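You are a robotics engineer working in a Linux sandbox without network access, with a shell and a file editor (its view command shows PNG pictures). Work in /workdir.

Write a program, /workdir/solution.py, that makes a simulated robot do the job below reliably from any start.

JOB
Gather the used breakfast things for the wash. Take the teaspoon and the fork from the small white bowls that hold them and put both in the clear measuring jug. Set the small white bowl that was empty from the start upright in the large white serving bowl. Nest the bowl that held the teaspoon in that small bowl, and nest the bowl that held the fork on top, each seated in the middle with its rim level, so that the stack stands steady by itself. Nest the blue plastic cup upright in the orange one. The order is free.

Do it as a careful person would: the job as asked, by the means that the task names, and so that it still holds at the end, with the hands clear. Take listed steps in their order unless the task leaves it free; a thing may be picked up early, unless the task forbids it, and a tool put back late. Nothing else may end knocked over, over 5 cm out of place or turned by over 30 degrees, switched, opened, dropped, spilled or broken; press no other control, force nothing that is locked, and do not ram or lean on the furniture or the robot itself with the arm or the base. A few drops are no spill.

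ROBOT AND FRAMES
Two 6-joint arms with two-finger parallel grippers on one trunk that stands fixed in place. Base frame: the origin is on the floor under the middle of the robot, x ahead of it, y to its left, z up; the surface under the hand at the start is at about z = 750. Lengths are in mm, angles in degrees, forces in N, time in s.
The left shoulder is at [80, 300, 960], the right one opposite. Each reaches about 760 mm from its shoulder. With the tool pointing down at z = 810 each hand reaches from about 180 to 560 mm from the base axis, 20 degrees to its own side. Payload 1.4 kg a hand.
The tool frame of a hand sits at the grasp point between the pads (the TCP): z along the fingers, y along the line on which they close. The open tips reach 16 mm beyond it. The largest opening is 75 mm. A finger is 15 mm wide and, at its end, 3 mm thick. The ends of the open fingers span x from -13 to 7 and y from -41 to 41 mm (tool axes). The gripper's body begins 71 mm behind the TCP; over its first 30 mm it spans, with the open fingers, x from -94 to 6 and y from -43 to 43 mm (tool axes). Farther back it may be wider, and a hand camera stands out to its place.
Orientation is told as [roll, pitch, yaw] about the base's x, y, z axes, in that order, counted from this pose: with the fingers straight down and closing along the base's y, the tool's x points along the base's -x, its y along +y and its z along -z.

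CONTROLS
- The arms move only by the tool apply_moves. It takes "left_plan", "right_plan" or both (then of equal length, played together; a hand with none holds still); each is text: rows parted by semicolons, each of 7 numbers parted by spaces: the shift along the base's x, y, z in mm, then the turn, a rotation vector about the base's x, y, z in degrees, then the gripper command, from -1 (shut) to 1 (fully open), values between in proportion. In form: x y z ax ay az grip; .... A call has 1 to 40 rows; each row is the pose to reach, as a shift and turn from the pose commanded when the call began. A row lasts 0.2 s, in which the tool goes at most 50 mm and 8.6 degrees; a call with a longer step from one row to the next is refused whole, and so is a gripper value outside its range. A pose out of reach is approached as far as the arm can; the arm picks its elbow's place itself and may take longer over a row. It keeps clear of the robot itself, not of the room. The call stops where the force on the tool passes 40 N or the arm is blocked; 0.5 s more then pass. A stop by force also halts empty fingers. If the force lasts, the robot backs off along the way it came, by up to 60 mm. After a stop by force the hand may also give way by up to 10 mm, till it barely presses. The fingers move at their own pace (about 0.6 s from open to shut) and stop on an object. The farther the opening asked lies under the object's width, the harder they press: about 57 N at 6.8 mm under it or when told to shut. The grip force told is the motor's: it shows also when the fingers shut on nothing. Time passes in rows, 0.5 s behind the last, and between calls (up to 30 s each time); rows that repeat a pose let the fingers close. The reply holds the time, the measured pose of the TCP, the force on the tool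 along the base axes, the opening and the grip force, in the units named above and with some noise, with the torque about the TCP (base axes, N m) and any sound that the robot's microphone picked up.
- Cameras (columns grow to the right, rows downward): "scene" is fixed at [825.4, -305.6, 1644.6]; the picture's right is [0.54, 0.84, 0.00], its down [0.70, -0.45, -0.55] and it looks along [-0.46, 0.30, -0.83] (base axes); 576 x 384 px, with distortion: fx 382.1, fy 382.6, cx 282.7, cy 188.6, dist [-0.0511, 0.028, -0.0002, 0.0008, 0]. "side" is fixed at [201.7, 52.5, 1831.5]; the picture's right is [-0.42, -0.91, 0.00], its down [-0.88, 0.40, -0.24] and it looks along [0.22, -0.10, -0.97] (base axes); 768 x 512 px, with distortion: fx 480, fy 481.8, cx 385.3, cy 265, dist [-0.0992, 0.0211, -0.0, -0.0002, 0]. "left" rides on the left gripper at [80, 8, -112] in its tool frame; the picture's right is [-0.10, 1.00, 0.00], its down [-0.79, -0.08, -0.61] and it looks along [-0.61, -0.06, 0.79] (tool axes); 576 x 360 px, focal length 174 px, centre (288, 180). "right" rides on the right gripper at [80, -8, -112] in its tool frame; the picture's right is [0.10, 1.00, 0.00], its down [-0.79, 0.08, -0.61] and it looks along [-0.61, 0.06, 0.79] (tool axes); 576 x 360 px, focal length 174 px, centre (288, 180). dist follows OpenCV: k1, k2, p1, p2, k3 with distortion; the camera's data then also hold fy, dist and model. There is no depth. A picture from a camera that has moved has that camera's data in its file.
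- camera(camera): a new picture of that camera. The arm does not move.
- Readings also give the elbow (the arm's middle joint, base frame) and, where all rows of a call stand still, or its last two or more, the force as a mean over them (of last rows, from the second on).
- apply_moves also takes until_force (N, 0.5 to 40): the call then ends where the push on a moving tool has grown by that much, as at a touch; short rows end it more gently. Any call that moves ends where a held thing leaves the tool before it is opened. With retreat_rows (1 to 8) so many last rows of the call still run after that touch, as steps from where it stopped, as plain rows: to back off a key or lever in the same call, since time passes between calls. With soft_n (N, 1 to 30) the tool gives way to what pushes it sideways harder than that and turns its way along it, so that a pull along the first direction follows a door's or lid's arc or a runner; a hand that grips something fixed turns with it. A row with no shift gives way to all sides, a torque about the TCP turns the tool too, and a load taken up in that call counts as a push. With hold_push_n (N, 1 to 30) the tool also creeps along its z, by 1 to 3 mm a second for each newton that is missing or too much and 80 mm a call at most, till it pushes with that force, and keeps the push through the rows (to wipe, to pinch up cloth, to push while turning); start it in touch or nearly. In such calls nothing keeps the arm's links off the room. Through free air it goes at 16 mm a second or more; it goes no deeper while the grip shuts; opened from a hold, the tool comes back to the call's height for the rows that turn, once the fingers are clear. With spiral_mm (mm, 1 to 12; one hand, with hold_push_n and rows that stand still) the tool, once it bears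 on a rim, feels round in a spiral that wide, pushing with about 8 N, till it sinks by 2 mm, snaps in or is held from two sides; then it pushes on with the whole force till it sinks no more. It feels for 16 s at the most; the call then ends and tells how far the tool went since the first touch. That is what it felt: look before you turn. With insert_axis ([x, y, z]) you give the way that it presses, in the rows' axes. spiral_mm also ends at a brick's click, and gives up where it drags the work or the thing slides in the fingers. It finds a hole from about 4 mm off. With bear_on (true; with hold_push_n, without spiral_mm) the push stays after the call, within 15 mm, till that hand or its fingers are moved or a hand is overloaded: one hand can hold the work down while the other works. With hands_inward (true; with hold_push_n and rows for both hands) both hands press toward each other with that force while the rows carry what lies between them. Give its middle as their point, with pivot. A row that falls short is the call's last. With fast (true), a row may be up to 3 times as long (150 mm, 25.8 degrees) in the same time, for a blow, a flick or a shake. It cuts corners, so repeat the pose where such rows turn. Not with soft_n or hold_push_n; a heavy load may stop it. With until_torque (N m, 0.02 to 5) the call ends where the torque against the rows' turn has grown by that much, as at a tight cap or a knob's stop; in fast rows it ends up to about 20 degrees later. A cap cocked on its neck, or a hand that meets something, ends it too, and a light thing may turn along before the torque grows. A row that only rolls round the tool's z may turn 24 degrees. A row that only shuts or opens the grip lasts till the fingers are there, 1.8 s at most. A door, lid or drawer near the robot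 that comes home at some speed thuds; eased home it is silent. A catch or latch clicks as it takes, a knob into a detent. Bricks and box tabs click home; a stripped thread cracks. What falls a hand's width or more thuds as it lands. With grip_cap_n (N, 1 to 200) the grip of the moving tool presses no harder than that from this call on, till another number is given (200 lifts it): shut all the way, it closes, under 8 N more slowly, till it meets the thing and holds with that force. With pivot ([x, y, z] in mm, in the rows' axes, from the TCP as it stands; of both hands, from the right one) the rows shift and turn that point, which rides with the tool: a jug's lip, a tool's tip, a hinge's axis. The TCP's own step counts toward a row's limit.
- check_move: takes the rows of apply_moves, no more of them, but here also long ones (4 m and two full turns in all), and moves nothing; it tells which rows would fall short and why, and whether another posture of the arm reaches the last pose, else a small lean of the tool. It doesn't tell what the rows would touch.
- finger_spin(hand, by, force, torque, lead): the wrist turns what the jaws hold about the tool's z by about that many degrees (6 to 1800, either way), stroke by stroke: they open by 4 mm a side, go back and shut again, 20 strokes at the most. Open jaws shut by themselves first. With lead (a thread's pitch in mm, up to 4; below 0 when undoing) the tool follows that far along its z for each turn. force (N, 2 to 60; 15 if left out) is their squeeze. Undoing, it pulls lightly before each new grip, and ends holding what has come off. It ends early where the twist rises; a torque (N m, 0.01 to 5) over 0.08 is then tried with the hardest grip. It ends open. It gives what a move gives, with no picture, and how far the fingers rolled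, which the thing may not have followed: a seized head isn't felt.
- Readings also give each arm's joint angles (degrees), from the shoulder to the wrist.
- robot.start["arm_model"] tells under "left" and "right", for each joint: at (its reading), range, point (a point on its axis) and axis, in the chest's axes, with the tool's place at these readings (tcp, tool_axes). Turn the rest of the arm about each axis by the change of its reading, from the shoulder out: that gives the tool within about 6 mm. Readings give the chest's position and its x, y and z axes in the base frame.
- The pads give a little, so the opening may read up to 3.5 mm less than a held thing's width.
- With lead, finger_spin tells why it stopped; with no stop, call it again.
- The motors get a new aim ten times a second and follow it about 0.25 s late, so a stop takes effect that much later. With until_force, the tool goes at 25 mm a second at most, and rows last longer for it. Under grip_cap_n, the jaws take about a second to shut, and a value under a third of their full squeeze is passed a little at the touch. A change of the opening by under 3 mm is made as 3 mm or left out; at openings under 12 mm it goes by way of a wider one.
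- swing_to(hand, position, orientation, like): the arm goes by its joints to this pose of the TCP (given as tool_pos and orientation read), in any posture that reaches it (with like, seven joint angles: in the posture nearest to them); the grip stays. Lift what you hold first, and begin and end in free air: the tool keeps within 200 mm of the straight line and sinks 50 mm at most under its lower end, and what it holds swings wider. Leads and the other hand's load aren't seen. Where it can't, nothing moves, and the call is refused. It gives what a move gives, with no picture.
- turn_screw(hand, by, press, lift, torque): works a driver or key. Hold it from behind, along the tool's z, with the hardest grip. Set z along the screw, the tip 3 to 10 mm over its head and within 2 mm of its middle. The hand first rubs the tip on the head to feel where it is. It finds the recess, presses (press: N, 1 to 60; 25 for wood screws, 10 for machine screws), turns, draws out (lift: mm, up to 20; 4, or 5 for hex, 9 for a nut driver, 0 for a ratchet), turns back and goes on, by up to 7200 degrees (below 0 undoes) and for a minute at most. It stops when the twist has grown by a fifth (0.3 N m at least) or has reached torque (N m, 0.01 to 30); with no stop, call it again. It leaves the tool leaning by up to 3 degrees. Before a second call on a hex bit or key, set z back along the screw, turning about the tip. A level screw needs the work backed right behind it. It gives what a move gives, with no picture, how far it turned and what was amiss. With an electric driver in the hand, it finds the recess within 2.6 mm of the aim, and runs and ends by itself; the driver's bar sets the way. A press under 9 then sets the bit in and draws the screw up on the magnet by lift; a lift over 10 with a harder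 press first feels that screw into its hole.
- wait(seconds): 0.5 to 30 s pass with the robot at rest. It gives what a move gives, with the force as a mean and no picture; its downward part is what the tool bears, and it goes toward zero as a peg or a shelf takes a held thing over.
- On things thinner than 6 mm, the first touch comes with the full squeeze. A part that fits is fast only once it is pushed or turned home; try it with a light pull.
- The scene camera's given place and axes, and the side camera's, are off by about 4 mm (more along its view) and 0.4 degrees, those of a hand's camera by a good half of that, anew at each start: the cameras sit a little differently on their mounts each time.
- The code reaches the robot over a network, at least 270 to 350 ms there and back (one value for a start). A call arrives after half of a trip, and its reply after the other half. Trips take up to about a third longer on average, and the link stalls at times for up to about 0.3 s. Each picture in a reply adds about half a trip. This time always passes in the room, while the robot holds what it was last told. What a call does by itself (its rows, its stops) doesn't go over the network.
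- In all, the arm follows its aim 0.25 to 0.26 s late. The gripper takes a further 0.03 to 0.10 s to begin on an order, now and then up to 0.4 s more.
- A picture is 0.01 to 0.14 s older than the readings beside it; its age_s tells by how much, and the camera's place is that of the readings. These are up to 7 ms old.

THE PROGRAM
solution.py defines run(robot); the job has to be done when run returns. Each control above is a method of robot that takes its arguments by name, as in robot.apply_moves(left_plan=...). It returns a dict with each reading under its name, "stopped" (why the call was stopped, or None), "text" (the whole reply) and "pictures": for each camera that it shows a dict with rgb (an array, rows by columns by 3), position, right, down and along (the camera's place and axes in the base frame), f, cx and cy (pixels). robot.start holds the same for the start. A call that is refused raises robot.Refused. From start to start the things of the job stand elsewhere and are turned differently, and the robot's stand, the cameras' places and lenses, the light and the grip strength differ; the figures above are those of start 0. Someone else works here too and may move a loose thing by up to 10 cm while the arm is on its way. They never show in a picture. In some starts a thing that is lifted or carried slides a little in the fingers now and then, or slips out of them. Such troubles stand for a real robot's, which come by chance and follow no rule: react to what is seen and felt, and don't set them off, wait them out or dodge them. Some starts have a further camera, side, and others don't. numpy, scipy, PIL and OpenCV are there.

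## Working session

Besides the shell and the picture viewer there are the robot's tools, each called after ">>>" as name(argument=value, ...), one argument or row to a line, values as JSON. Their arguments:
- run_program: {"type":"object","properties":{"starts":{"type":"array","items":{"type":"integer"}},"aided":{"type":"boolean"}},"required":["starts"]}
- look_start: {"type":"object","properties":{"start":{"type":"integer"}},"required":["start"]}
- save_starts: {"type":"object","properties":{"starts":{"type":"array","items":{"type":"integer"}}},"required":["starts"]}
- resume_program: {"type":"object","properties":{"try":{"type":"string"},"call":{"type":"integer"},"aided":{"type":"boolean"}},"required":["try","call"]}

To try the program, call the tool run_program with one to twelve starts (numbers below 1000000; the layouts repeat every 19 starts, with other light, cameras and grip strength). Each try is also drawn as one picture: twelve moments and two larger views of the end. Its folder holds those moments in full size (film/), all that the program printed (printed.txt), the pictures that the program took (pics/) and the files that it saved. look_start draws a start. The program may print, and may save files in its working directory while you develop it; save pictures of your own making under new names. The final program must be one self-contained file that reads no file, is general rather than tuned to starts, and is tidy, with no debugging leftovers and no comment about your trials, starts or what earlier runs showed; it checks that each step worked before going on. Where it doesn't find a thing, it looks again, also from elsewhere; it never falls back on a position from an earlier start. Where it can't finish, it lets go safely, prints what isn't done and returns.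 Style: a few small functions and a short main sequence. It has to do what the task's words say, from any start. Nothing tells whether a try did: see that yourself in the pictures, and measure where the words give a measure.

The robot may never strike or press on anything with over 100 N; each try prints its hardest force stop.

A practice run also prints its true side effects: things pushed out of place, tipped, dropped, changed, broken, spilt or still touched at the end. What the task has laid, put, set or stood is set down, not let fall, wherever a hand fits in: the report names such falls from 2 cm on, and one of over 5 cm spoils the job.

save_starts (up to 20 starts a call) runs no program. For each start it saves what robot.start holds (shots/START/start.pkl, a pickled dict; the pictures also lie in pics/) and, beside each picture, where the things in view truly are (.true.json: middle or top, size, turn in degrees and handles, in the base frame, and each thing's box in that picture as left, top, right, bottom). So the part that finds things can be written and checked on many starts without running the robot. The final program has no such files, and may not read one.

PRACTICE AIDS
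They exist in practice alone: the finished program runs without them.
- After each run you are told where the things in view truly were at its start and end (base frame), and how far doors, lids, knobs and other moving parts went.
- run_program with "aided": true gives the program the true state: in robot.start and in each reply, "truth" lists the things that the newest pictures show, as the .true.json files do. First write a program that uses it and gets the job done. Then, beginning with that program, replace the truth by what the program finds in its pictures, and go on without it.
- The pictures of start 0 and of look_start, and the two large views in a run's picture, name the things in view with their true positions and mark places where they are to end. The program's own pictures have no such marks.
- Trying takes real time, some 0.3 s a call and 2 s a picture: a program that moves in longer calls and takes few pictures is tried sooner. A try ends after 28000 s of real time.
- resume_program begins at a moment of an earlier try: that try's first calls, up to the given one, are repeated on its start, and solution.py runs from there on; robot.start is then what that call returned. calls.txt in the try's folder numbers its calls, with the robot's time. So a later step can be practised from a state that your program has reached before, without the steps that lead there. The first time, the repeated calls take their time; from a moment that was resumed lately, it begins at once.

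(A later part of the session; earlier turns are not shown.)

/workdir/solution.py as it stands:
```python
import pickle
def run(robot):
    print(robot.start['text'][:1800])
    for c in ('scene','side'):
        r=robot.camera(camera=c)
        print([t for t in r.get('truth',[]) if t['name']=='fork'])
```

>>> resume_program(
  try="047_start164",
  call=120,
  aided=true,
)

```text
start 164: the program ran to its end; ended at 267 s after 2 calls; force stops 0; side effects: fork is still touched; picture: runs/049_start164/film.png
truly, at the start (base frame, mm): teaspoon middle [430.0, -21.0, 814.0], turned -90.0 degrees; measuring jug middle [642.0, -111.0, 822.0], turned 171.0 degrees; fork middle [450.0, -230.0, 828.0], turned -90.0 degrees; cereal bowl middle [430.0, 190.0, 784.0], turned -90.0 degrees; serving bowl middle [650.0, 200.0, 800.0], turned -90.0 degrees; cereal bowl middle [430.0, -20.0, 784.0], turned -90.0 degrees; cereal bowl top [430.0, 190.0, 758.0], turned -90.0 degrees; cereal bowl middle [450.0, -230.0, 784.0], turned -90.0 degrees; bowl top [430.0, -20.0, 758.0], turned -90.0 degrees; plastic cup middle [583.0, -243.0, 800.0], turned -15.0 degrees; plastic beaker top [711.0, -272.0, 754.0], turned 96.0 degrees; plastic cup middle [711.0, -272.0, 800.0], turned 96.0 degrees; tumbler middle [660.0, -525.0, 796.0], turned -90.0 degrees; tumbler middle [672.0, -618.0, 796.0], turned -90.0 degrees
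truly, at the end (base frame, mm): teaspoon middle [430.0, -21.0, 814.0], turned -90.0 degrees; measuring jug middle [642.0, -111.0, 822.0], turned 171.0 degrees; fork middle [286.0, -345.0, 1037.0], turned -166.0 degrees; cereal bowl middle [430.0, 190.0, 784.0], turned -90.0 degrees; serving bowl middle [650.0, 200.0, 800.0], turned -90.0 degrees; cereal bowl middle [430.0, -20.0, 784.0], turned -90.0 degrees; cereal bowl top [430.0, 190.0, 758.0], turned -90.0 degrees; cereal bowl middle [450.0, -230.0, 784.0], turned -90.0 degrees; bowl top [430.0, -20.0, 758.0], turned -90.0 degrees; plastic cup middle [583.0, -243.0, 800.0], turned -15.0 degrees; plastic beaker top [711.0, -272.0, 754.0], turned 96.0 degrees
time: 265.7
left_tool_pos: [155.2, -220.2, 1146.1]
left_orientation: [-1.9, -60.2, -53.3]
left_ft_force: [2.3, -5.5, 3.7]
left_torque: [0.06, -0.05, -0.08]
left_opening: 74.9
left_grasp_force: 0.1
left_joint angles: [86.4, 24.7, 0.0, 53.6, 45.4, 116.5, 17.7]
left_elbow: [68.0, 170.1, 1200.0]
right_tool_pos: [299.3, -336.8, 1077.9]
right_orientation: [0.0, -24.9, 27.0]
right_ft_force: [-3.2, 0.5, -4.1]
right_torque: [0.02, -0.05, 0.05]
right_opening: 2.2
right_grasp_force: 54.6
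right_joint angles: [-13.3, -12.7, 0.0, 93.2, 80.0, 74.2, -37.6]
right_elbow: [23.0, -290.9, 1218.0]
right hand out of reach, approached as far as the arm can: row 2 (row 2: the arm would meet the other arm; short by 16.0 mm and 3.0 degrees)
right joints allow a turn about the tool's z of: [0.0, -80.0]
chest position: [0.1, -0.0, 959.9]
chest axes: [[1.0, 0.0, 0.0], [0.0, 1.0, 0.0], [0.0, 0.0, 1.0]]
[{'name': 'fork', 'centre': [286.0, -345.0, 1037.0], 'size': [195.0, 25.0, 22.0], 'yaw': -166.0, 'tilt': 95, 'foot_top_z': [940.0, 1134.0], 'handles': [[293.0, -339.0, 1063.0]]}]
[{'name': 'fork', 'centre': [286.0, -345.0, 1037.0], 'size': [195.0, 25.0, 22.0], 'yaw': -166.0, 'tilt': 95, 'foot_top_z': [940.0, 1134.0], 'handles': [[293.0, -339.0, 1063.0]]}]
```

```bash
cd /workdir && cp solution_v17.py solution.py && wc -l solution.py prog.py && diff prog.py prog_v17.py && echo same && ls
```

```text
  1389 solution.py
  1417 prog.py
  2806 total
same
__pycache__
a.pkl
a.txt
aclose.pkl
an1.pkl
an1.py
an10.py
an11.py
an12.py
an13.py
an14.py
an15.py
an16.py
an17.py
an18.py
an19.py
an2.pkl
an2.py
an20.py
an21.py
an22.py
an23.py
an24.py
an25.py
an26.py
an27.py
an28.py
an29.py
an3.py
an30.py
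an31.py
an32.py
an33.py
an34.py
an35.py
an36.py
an37.py
an38.py
an39.py
an39b.py
an4.py
an40.py
an41.py
an42.py
an42b.py
an43.py
an44.py
an45.py
an46.py
an47.py
an48.py
an49.py
an5.py
an50.py
an51.py
an52.py
an53.py
an54.py
an55.py
an56.py
an57.py
an58.py
an59.pkl
an59.py
an6.py
an60.py
an61.py
an62.py
an63.pkl
an63.py
an64.py
an65.py
an66.py
an67.py
an67f.pkl
an67j.pkl
an68.py
an69.py
an7.py
an70.pkl
an70.py
an71.py
an72.py
an73.py
an74.py
an8.py
an9.pkl
an9.py
an9.txt
b.pkl
b.txt
bclose.pkl
build.py
c.txt
core.py
crop.py
dev.py
devlib.py
equiv.py
held.py
kin.py
last.sh
lay.py
lc.sh
lg.sh
memtest.py
memtest2.py
mock.py
mockev.py
mont.py
mv.py
pics
prog.py
prog_lower.py
prog_v1.py
prog_v10.py
prog_v11.py
prog_v12.py
prog_v13.py
prog_v14.py
prog_v15.py
prog_v16.py
prog_v17.py
prog_v2.py
prog_v3.py
prog_v4.py
prog_v5.py
prog_v7.py
prog_v8.py
prog_v9.py
replay.py
replay_old.py
runs
sab.py
see.py
shots
show.py
slide.py
solution.py
solution_v16.py
solution_v17.py
start0
truth_all.txt
v1.py
vis0.py
vis1.py
viz
wrap.py
```

```bash
cd /workdir && sed -n 1,480p prog.py
```

```text
"""Gathers the breakfast things: the cutlery into the jug, the bowls into a stack, one cup into the other.

Every vessel is a known shape whose outline is fitted to the pictures; the same fit tells how far the cameras and the
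hands are from where they are read. Each thing is taken, put in its place and checked there. Lengths are in mm, and
"axes" is a matrix whose columns are a body's axes in the base frame.
"""
from collections import namedtuple
from contextlib import suppress
from itertools import permutations, product

import cv2
import numpy as np
from scipy.linalg import block_diag
from scipy.spatial.transform import Rotation

TABLE = 750.0
ABOVE_ALL = TABLE + 185
X, Y, UP = np.eye(3)
RANDOM = np.random.default_rng(0)

# The robot. The third joint of the readings is not used by the arm.
TOOL_DOWN = np.diag([-1.0, 1.0, -1.0])
HAND_CAMERA = np.array([80, 0, -112])
JOINTS = [0, 1, 3, 4, 5, 6]
JOINT_PLAY = np.radians([0.25, 0.8, 0.45, 0.33, 0.38, 0.32])
STRETCHED_ELBOW = np.radians(34)
# In tool axes. A finger's sections: z, span in x, thickness. The slide, the motor and the camera: spans in x, y and z.
FINGER = [(16, (-4, 3), 3), (0, (-13, 7), 6), (-35, (-27, 7), 14), (-71, (-60, 7), 24)]
HAND = [((-94, 7), (-45, 45), (-71, -101)), ((-76, -12), (-32, 32), (-101, -150)), ((72, 108), (-24, 24), (-105, -142))]

# Vessels: depth below the rim, outer radius.
BOWL = [(0, 73.6), (1.2, 75), (8, 74), (18, 71.5), (28, 68), (38, 62.5), (48, 55), (58, 44), (67, 31)]
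SERVING_BOWL = [(0, 123), (2, 125), (12, 123), (26, 119.5), (41, 113), (56, 104), (71, 90.5), (85, 73.5), (99, 50)]
CUP = [(0, 36.3), (1, 36.5), (50, 32.6), (100, 28.5)]
JUG = [(0, 59.7), (1, 60), (72, 54), (145, 48)]
GLASS = [(0, 39.5), (1, 40), (46, 36), (92, 32)]
# Cutlery, from the handle's end to the tip: way from the grip toward the head, height, half width.
TEASPOON = [(-26, -1, 4), (-2, 0, 4), (32, 6, 2.6), (53, 10, 2), (66, 9, 2.5), (74, 7, 10), (88, 6, 14), (101, 6, 12),
            (112, 7, 4)]
FORK = [(-64, -3, 5.5), (-12, 0, 5), (23, 0, 3.2), (46, -3, 3), (58, -5, 7), (72, -6, 11), (100, 1, 12), (130, 15, 10)]
# How well a thing has to match the pictures to count as seen.
LEAST_SHARE = {"white": 0.38, "blue": 0.28, "orange": 0.25, "clear": 0.18, "steel": 0.25}
# How far a vessel's pose may be off: shifts in mm and turns in radians, in its own axes.
ON_TABLE = np.array([6, 6, 0.2, 0.002, 0.002, 0.002])
ANYHOW = np.array([4, 4, 4, 0.06, 0.06, 0.06])

Match = namedtuple("Match", "share centre axes")


class Trouble(Exception):
    """A step did not go as planned."""


def trace(*a):
    pass


# Geometry

def length(v):
    return np.linalg.norm(v, axis=-1)


def unit(v):
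    return v / np.maximum(length(v)[..., None], 1e-9)


def bearing(v):
    return np.degrees(np.arctan2(v[1], v[0]))


def ramp(value, low, high):
    return np.clip((value - low) / (high - low), 0, 1)


def grid(*values):
    return [v.ravel() for v in np.meshgrid(*values, indexing="ij")]


def box(xs, ys, zs):
    return np.stack(grid(xs, ys, zs), 1).astype(float)


def ring(count):
    angle = np.linspace(0, 2 * np.pi, count, endpoint=False)
    return np.stack([np.cos(angle), np.sin(angle), 0 * angle], 1)


def resample(rows, run, marks):
    return np.stack([np.interp(marks, run, column) for column in rows.T], -1)


def apply(matrix, v):
    return (matrix @ np.asarray(v, float)[..., None])[..., 0]


def as_axes(vectors):
    return Rotation.from_matrix(np.array(vectors).T).as_matrix()


def turn(vector):
    """Rotation matrices from rotation vectors of any leading shape."""
    return Rotation.from_rotvec(vector.reshape(-1, 3)).as_matrix().reshape(vector.shape + (3,))


def about(axis, degrees):
    return turn(np.radians(degrees)[..., None] * axis)


def turn_between(start, end):
    """Rotation vectors that take the axes start to the axes end."""
    change = end @ np.swapaxes(start, -1, -2)
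    return Rotation.from_matrix(change.reshape(-1, 3, 3)).as_rotvec().reshape(change.shape[:-1])


def placed(points, centres, axes):
    """Points of a body's own frame in the base frame, for each of the body's poses."""
    return centres[..., None, :] + points @ np.swapaxes(axes, -1, -2)


def moved(twists, lever):
    """Twists (rows of a shift and a turn) as they act on a point at the end of that lever."""
    return np.hstack([twists[:, :3] + np.cross(twists[:, 3:], lever), twists[:, 3:]])


# Where to search: the squares of the table, the shifts within one, the tilts of a fallen vessel, places to look at.
TILES = box([330, 530, 730], np.arange(-500, 501, 200), [0])
SHIFTS = np.pad(box(*[np.arange(-104, 105, 4)] * 2, [0]), ((0, 0), (0, 3)))
TILTS = turn(np.radians([tilt for tilt in box(*[np.arange(-48, 49, 12)] * 2, [0]) if length(tilt) < 50]))
LOOKOUTS = box([450, 650], [-300, 0, 300], [TABLE + 150])


# What carries the cameras

class Stand:
    """A fixed camera. error holds the shift and the turn that give its true pose."""

    def __init__(self, name, picture):
        self.name, self.place = name, np.array(picture["position"])
        self.error, self.first_rgb = np.zeros(6), None

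    def correct(self, place, axes):
        return place + self.error[:3], turn(self.error[3:]) @ axes

    def twists(self, point):
        return moved(np.eye(6), point - self.place)


class Arm:
    """q holds the joint readings, aim their command, error the joints' offsets and a shift that give the true pose."""

    def __init__(self, robot, name):
        model, chest = robot.start["arm_model"][name], np.array(robot.start["chest position"])
        self.robot, self.name = robot, name
        self.pivots, self.spindles = np.array(model["point"])[JOINTS] + chest, unit(np.array(model["axis"])[JOINTS])
        self.tcp, self.tool = np.array(model["tcp"]) + chest, as_axes(model["tool_axes"])
        self.low, self.high = np.radians(np.add(model["range"], [2, -2]))[JOINTS].T
        self.low[2] = STRETCHED_ELBOW
        self.error, self.lag, self.grip, self.load = np.zeros(9), np.zeros(6), 75, None
        self.q = self.zero = np.radians(model["at"])[JOINTS]
        self.read(robot.start)
        self.aim = self.seen_at = self.q

    def forward(self, q, error=np.zeros(9)):
        """The tool's place and axes, the joints' places, and the Jacobian (turns scaled by 200 mm)."""
        axes, shift, pivots, spindles = np.eye(3) + 0 * q[..., :1, None], error[6:], [], []
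        for i, (pivot, spindle) in enumerate(zip(self.pivots, self.spindles)):
            pivots.append(axes @ pivot + shift)
            spindles.append(axes @ spindle)
            axes = axes @ turn(spindle * (q[..., i, None] + error[i] - self.zero[i]))
            shift = pivots[-1] - axes @ pivot
        place, pivots, spindles = axes @ self.tcp + shift, np.stack(pivots, -2), np.stack(spindles, -2)
        jacobian = np.concatenate([np.cross(spindles, place[..., None, :] - pivots), 200 * spindles], -1)
        return place, axes @ self.tool, pivots, jacobian

    def solve(self, place, axes, error, seed):
        """Joint readings for tool poses, and by how much they miss."""
        q, low = np.broadcast_to(seed, place.shape[:-1] + (6,)), np.minimum(self.low, seed)
        for _ in range(20):
            now, now_axes, _, jacobian = self.forward(q, error)
            miss = np.concatenate([place - now, 200 * turn_between(now_axes, axes)], -1)
            damping = (20 + length(miss) ** 2 / 2)[..., None, None] * np.eye(6)
            normal, pull = jacobian @ np.swapaxes(jacobian, -1, -2) + damping, jacobian @ miss[..., None]
            stuck = np.where(np.linalg.solve(normal, pull)[..., 0] > 0, q >= self.high, q <= low)
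            q = np.clip(q + np.linalg.solve(normal + 1e12 * stuck[..., None] * np.eye(6), pull)[..., 0], low, self.high)
        return q, length(miss)

    def slack(self, place, axes):
        """Degrees left to the nearest joint limit; negative out of reach."""
        q, miss = self.solve(place, axes, self.error, self.zero)
        return np.degrees(np.minimum(q - self.low, self.high - q)).min(-1) - miss

    def pose(self):
        return self.forward(self.q, self.error)[:2]

    def correct(self, place, axes):
        """The true pose of what rides on the hand, from the pose that is read."""
        (read, read_axes, *_), (true, true_axes) = self.forward(self.q), self.pose()
        return true + true_axes @ read_axes.T @ (place - read), true_axes @ read_axes.T @ axes

    def twists(self, point):
        """How each part of the error shifts and turns what rides on the hand."""
        place, _, _, jacobian = self.forward(self.q, self.error)
        return moved(np.vstack([jacobian / np.repeat([1, 200], 3), np.eye(3, 6)]), point - place)

    def doubt(self, degrees, shift):
        """The covariance of joint offsets that leave the tool's place as it is, and of shifts."""
        offsets = np.radians(degrees)[:, None] * np.hstack([np.eye(6), -self.forward(self.q)[3][:, :3]])
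        return offsets.T @ offsets + np.diag([0] * 6 + [shift ** 2] * 3)

    def read(self, reply):
        """Takes over the readings. Returns how far a joint has turned since the last ones."""
        place, before = np.array(reply[self.name + "_tool_pos"]), self.q
        axes = Rotation.from_euler("xyz", reply[self.name + "_orientation"], degrees=True).as_matrix() @ TOOL_DOWN
        self.q = self.solve(place, axes, np.zeros(9), np.radians(reply[self.name + "_joint angles"])[JOINTS])[0]
        self.opening = reply[self.name + "_opening"]
        if self.load:
            self.load.follow()
        return np.degrees(np.abs(self.q - before).max())

    def play(self, aims):
        """One call through these commanded postures. Returns how far a joint has turned in it."""
        places, axes = self.forward(np.vstack([self.aim, aims]))[:2]
        rows = np.hstack([places - places[0], np.degrees(turn_between(axes[0], axes))])[1:]
        plan = "; ".join(" ".join(f"{value:.2f}" for value in [*row, self.grip / 37.5 - 1]) for row in rows)
        reply = self.robot.apply_moves(**{self.name + "_plan": plan})
        stopped = reply["stopped"] or ("out of reach" if "out of reach" in reply["text"] else "")
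        turned, self.aim = self.read(reply), aims[-1]
        if stopped:
            self.aim, self.lag = self.q, np.zeros(6)
        if self.load and (self.opening < 0.6 or "left the tool" in stopped):
            stopped = f"the {self.load.name} is not in the fingers"
            self.load.lose()
        if stopped:
            raise Trouble(stopped)
        return turned

    def sag(self):
        """How far the joints rest off their command beyond their play; no more than the load can cause."""
        most = np.radians(3.5 if isinstance(self.load, Vessel) else 0.8)
        return np.clip(self.aim - self.q - self.lag, -most, most)

    def follow(self, postures, pace=1.0):
        """Goes through joint postures; each joint is led by its sag and by the play that its friction gives it."""
        aims, sag = [self.aim], self.sag()
        play = JOINT_PLAY + np.abs(sag) / 5 * bool(self.load)
        for before, posture in zip([self.q, *postures], postures):
            self.lag = np.clip(self.lag + 10 * (posture - before), -play, play)
            aims.append(np.clip(posture + sag + self.lag, self.low - 0.02, self.high + 0.02))
        self.sweep(np.array(aims), pace)

    def sweep(self, aims, pace):
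        """Plays commanded postures at an even pace, and waits till the arm is at rest."""
        places, axes = self.forward(aims)[:2]
        rows = np.maximum(length(np.diff(places, axis=0)) / 26, length(turn_between(axes[:-1], axes[1:])) / 0.09)
        run = np.r_[0, rows.cumsum()]
        aims = resample(aims, run, np.linspace(0, run[-1], int(run[-1] / pace) + 2))
        for first in range(1, len(aims), 32):
            self.play(aims[first:first + 32])
        for _ in range(6):
            if self.play(aims[-1:]) < 0.5:
                break
            trace("moving", np.degrees(self.q[2]))

    def line(self, place, axes=None, pace=0.5):
        start, start_axes = self.pose()
        share = np.linspace(0, 1, 2 + int(length(place - start) / 25))[1:, None]
        spin = turn_between(start_axes, start_axes if axes is None else axes)
        path = start + share * (place - start), turn(share * spin) @ start_axes
        self.follow(self.solve(*path, self.error, self.q)[0], pace)

    def shift(self, way):
        self.line(self.pose()[0] + way)

    def unload(self):
        """Leaves the load's weight to what it stands on, so that the hand doesn't spring up as it opens."""
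        self.sweep(np.array([self.aim, self.q + self.lag]), 0.3)

    def jaws(self, opening):
        self.grip = opening
        self.play(np.array([self.aim, self.aim]))


def hand_parts(opening):
    """The corners of the hand's convex parts in tool axes: two fingers, the slide, the motor, the camera."""
    finger = np.vstack([box(xs, [opening / 2, opening / 2 + thickness], [z]) for z, xs, thickness in FINGER])
    return [finger * [1, -1, 1], finger] + [box(*spans) for spans in HAND]


def hand_skin(opening):
    """Points spread over the hand and the camera's stalk, in tool axes."""
    points = [np.linspace(finger[:-4], finger[4:], 5).reshape(-1, 3) for finger in hand_parts(opening)[:2]]
    points += [box(*(np.linspace(*span, count) for span, count in zip(spans, (5, 5, 2)))) for spans in HAND]
    return np.vstack(points + [np.linspace([-10, 0, -130], [72, 0, -125], 5)])


# Things

class Thing:
    """centre and axes are its pose: the one it was laid in, carried along by the arm that holds it, plus its error.

    It is lost while its place is not known, and upset from a fall or a knock on till it has been set down properly.
    """

    def __init__(self, name):
        self.name, self.arm, self.inside, self.home, self.taken_from = name, None, None, None, None
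        self.lay(np.zeros(3), np.eye(3))
        self.lost, self.upset = True, False

    def frame(self):
        return self.arm.pose() if self.arm else (np.zeros(3), np.eye(3))

    def lay(self, centre, axes, arm=None):
        if self.arm:
            self.arm.load = None
        if arm:
            arm.load = self
        self.arm, self.error, self.lost = arm, np.zeros(6), False
        origin, frame = self.frame()
        self.laid = frame.T @ (centre - origin), frame.T @ axes
        self.follow()

    def lose(self):
        self.lay(self.centre, self.axes)
        self.lost, self.upset, self.inside = True, True, None

    def follow(self):
        origin, frame = self.frame()
        self.centre = origin + frame @ (self.laid[0] + self.laid[1] @ self.error[:3])
        self.axes = frame @ self.laid[1] @ turn(self.error[3:])

    def hold(self):
        """The tool's pose in the thing's own frame."""
        place, axes = self.frame()
        return self.axes.T @ (place - self.centre), self.axes.T @ axes

    def containers(self):
        return [self.inside, *self.inside.containers()] if self.inside else []


class Vessel(Thing):
    """centre is the middle of the rim; seat is the height of its rim over that of the vessel it is to stand in."""
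    open_to_take, open_to_leave, leeway, highest_release = 36, 15, 3.5, 10

    def __init__(self, name, colour, profile, seat=None):
        super().__init__(name)
        self.colour, self.profile, self.seat = colour, profile, seat
        self.depths, self.radii = np.array(profile, float).T
        self.height = self.depths[-1]

    def radius(self, depth):
        return np.interp(depth, self.depths, self.radii)

    def surface(self, count=72):
        """Rings on the outer wall; the second one is the rim's outer edge."""
        rings = self.radii[:, None, None] * ring(count) - self.depths[:, None, None] * UP
        return placed(rings.reshape(-1, 3), self.centre, self.axes)

    def rim(self, count=72):
        return self.surface(count)[count:2 * count]

    def twists(self, point):
        return moved(block_diag(self.axes.T, self.axes.T), point - self.centre)

    def distance(self, points):
        """How far these points are from its wall; the jug's handle may be on any side."""
        own = (points - self.centre) @ self.axes
        depth, out = -own[..., 2], length(own[..., :2])
        wall = np.maximum(-depth, np.abs(out - self.radius(depth) + 2) - 2)
        handle = np.maximum(8 - depth, np.abs(out - 80) - 22) + 3
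        return np.minimum(wall, handle) if self.profile is JUG else wall

    def covers(self, point):
        return length((point - self.centre)[..., :2]) < self.radii[0]

    def ground(self, points):
        """The height of its inside under these points."""
        out = length(points[..., :2] - self.centre[:2])
        depth = np.interp(out + 5, self.radii[:0:-1], self.depths[:0:-1])
        return np.where(out < self.radii[1], self.centre[2] + 1 - np.minimum(depth, self.height - 8), TABLE)

    def slides(self):
        """The twists by which it may slide and swing between the pads."""
        place, axes = self.hold()
        twists = block_diag(axes.T * [[4], [1], [5]], axes.T * [[0.15], [0.12], [0.04]])
        return moved(twists, -place - 10 * axes[:, 2])

    def grips(self):
        """Ways to pinch the rim: the tool's poses in the vessel's frame, and how awkward they are."""
        wall, depth = (17, 17) if self.profile is BOWL else (5, 13)
        lean, side = grid([10, 20, 30, 40, 48, 56, 64], [-1, 1])
        axes = about(Y, wall) @ about(UP, 90 * side) @ about(Y, -lean) @ TOOL_DOWN
        tips = [self.radius(depth) - 0.5, 0, -depth] + np.outer(0.65 * depth * np.tan(np.radians(lean)) * side, Y)
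        return tips - 16 * axes[..., 2], axes, lean / 3 + np.maximum(lean - 45, 0) / 2

    def sides(self):
        """Turns about itself that leave it as it is for the fingers, and how awkward they are."""
        return about(UP, np.arange(0, 360, 10)), 0

    def seats(self, target, arm):
        """Poses from the target's rim in which to leave it, the ways up from there, and how awkward they are."""
        highest_rim = max(vessel.centre[2] for vessel in [target, *target.containers()])
        rise = highest_rim - target.centre[2] + self.height - self.seat + 25
        spring_on_landing = 2 * unit((target.centre - arm.pivots[0]) * [1, 1, 0]) * (self.profile is BOWL)
        return np.tile(self.seat * UP - spring_on_landing, (36, 1)), self.sides()[0], np.tile(rise * UP, (36, 1)), 0

    def stages(self, top):
        """The heights over its seat at which to look on the way down."""
        return self.height - self.seat + 12, self.height - self.seat - 15, 12, -2

    def seated(self, target):
        """Whether it was set down upright in the middle of the target, all the way down."""
        offset, tilt = self.centre - target.centre, np.degrees(length(self.axes[:2, 2]))
        centred = length(offset[:2]) < (9 if target.profile is SERVING_BOWL else 6)
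        return self.inside is target and not self.upset and centred and abs(offset[2] - self.seat) < 5 and tilt < 3.5


class Utensil(Thing):
    """centre is the grip on the handle; the first axis points to the head, the third off the upper face.

    strokes are the short lines of its outline, where edges should be, and some beyond its ends, where none should.
    """
    open_to_take, open_to_leave, leeway, highest_release = 26, 20, 8, 40

    def __init__(self, name, stations):
        super().__init__(name)
        stations = np.array(stations, float)
        self.stations = resample(stations, stations[:, 0], np.linspace(*stations[[0, -1], 0], 30))
        self.roll(0)

    def roll(self, degrees):
        """Lays out its shape, rolled that far about the first axis."""
        (along, height, width), (_, across, off) = self.stations.T, about(X, degrees).T
        self.spine, self.middle = np.outer(along, X) + np.outer(height, off), (along[0] + along[-1]) / 2 * X
        sides = [self.spine + np.outer(side * width, across) for side in (-1, 1)]
        border = np.vstack([sides[0], sides[1][::-1]])
        beyond = np.vstack([side[[0, 0, -1, -1]] + np.outer([-8, -14, 8, 14], X) for side in sides])
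        self.strokes = np.vstack([border, beyond - 2.5 * X]), np.vstack([np.roll(border, 1, 0), beyond + 2.5 * X])
        self.worth = np.r_[np.ones(len(border)), -np.ones(len(beyond))]
        self.margin = np.vstack([border + 5 * step for step in np.vstack([np.eye(3), -np.eye(3)])])

    def surface(self, count=None):
        return placed(self.spine, self.centre, self.axes)

    def distance(self, points):
        own = (points - self.centre) @ self.axes
        return length(own - np.clip(own, self.spine[0] * X, self.spine[-1] * X)) - 10

    def midpoint(self):
        return self.centre + self.axes @ self.middle

    def grips(self):
        angle, along = grid([-12, 0, 8, 16, 24, 32, 45], [0, 8, 18, 32])
        axes = about(Y, -angle) @ about(UP, 180) @ TOOL_DOWN
        return resample(self.spine, self.spine[:, 0], along) - 5 * axes[..., 2], axes, along / 3

    def sides(self):
        roll = np.arange(-40, 41, 10)
        return about(X, roll), (roll / 9) ** 2

    def seats(self, jug, arm):
        """Head down, with the tip as near the floor as may be and the handle leaning away from the arm."""
        swing, lean, farthest, aside, height = grid(
            np.arange(-45, 46, 15), [6, 14, 22, 30], [-26, 5], [-20, 0, 20], [16, 25, 38, 54, 75])
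        heading = about(UP, bearing(jug.centre - arm.pivots[0]) + swing)
        axes = heading @ about(Y, 90 + lean) @ about(X, 180)
        ahead = np.clip(32 - 133 * np.tan(np.radians(lean)), -30 + np.abs(aside) / 3, farthest)
        tips = apply(heading, np.c_[ahead, aside, 0 * aside])
        centres = tips + np.outer(height - jug.height, UP) - axes @ self.spine[-1]
        awkward = np.abs(swing) / 20 - lean / 4 + np.abs(aside) / 5
        awkward += np.interp(height, [16, 25, 54, 75], [0, 12, 115, 150])
        return centres, axes, np.outer(jug.height + 31 - height, UP) - 0.3 * tips, awkward

    def stages(self, top):
        return top * np.array([0.9, 0.6, 0.3, 0.13, 0])

    def seated(self, jug):
        return self.inside is jug
```

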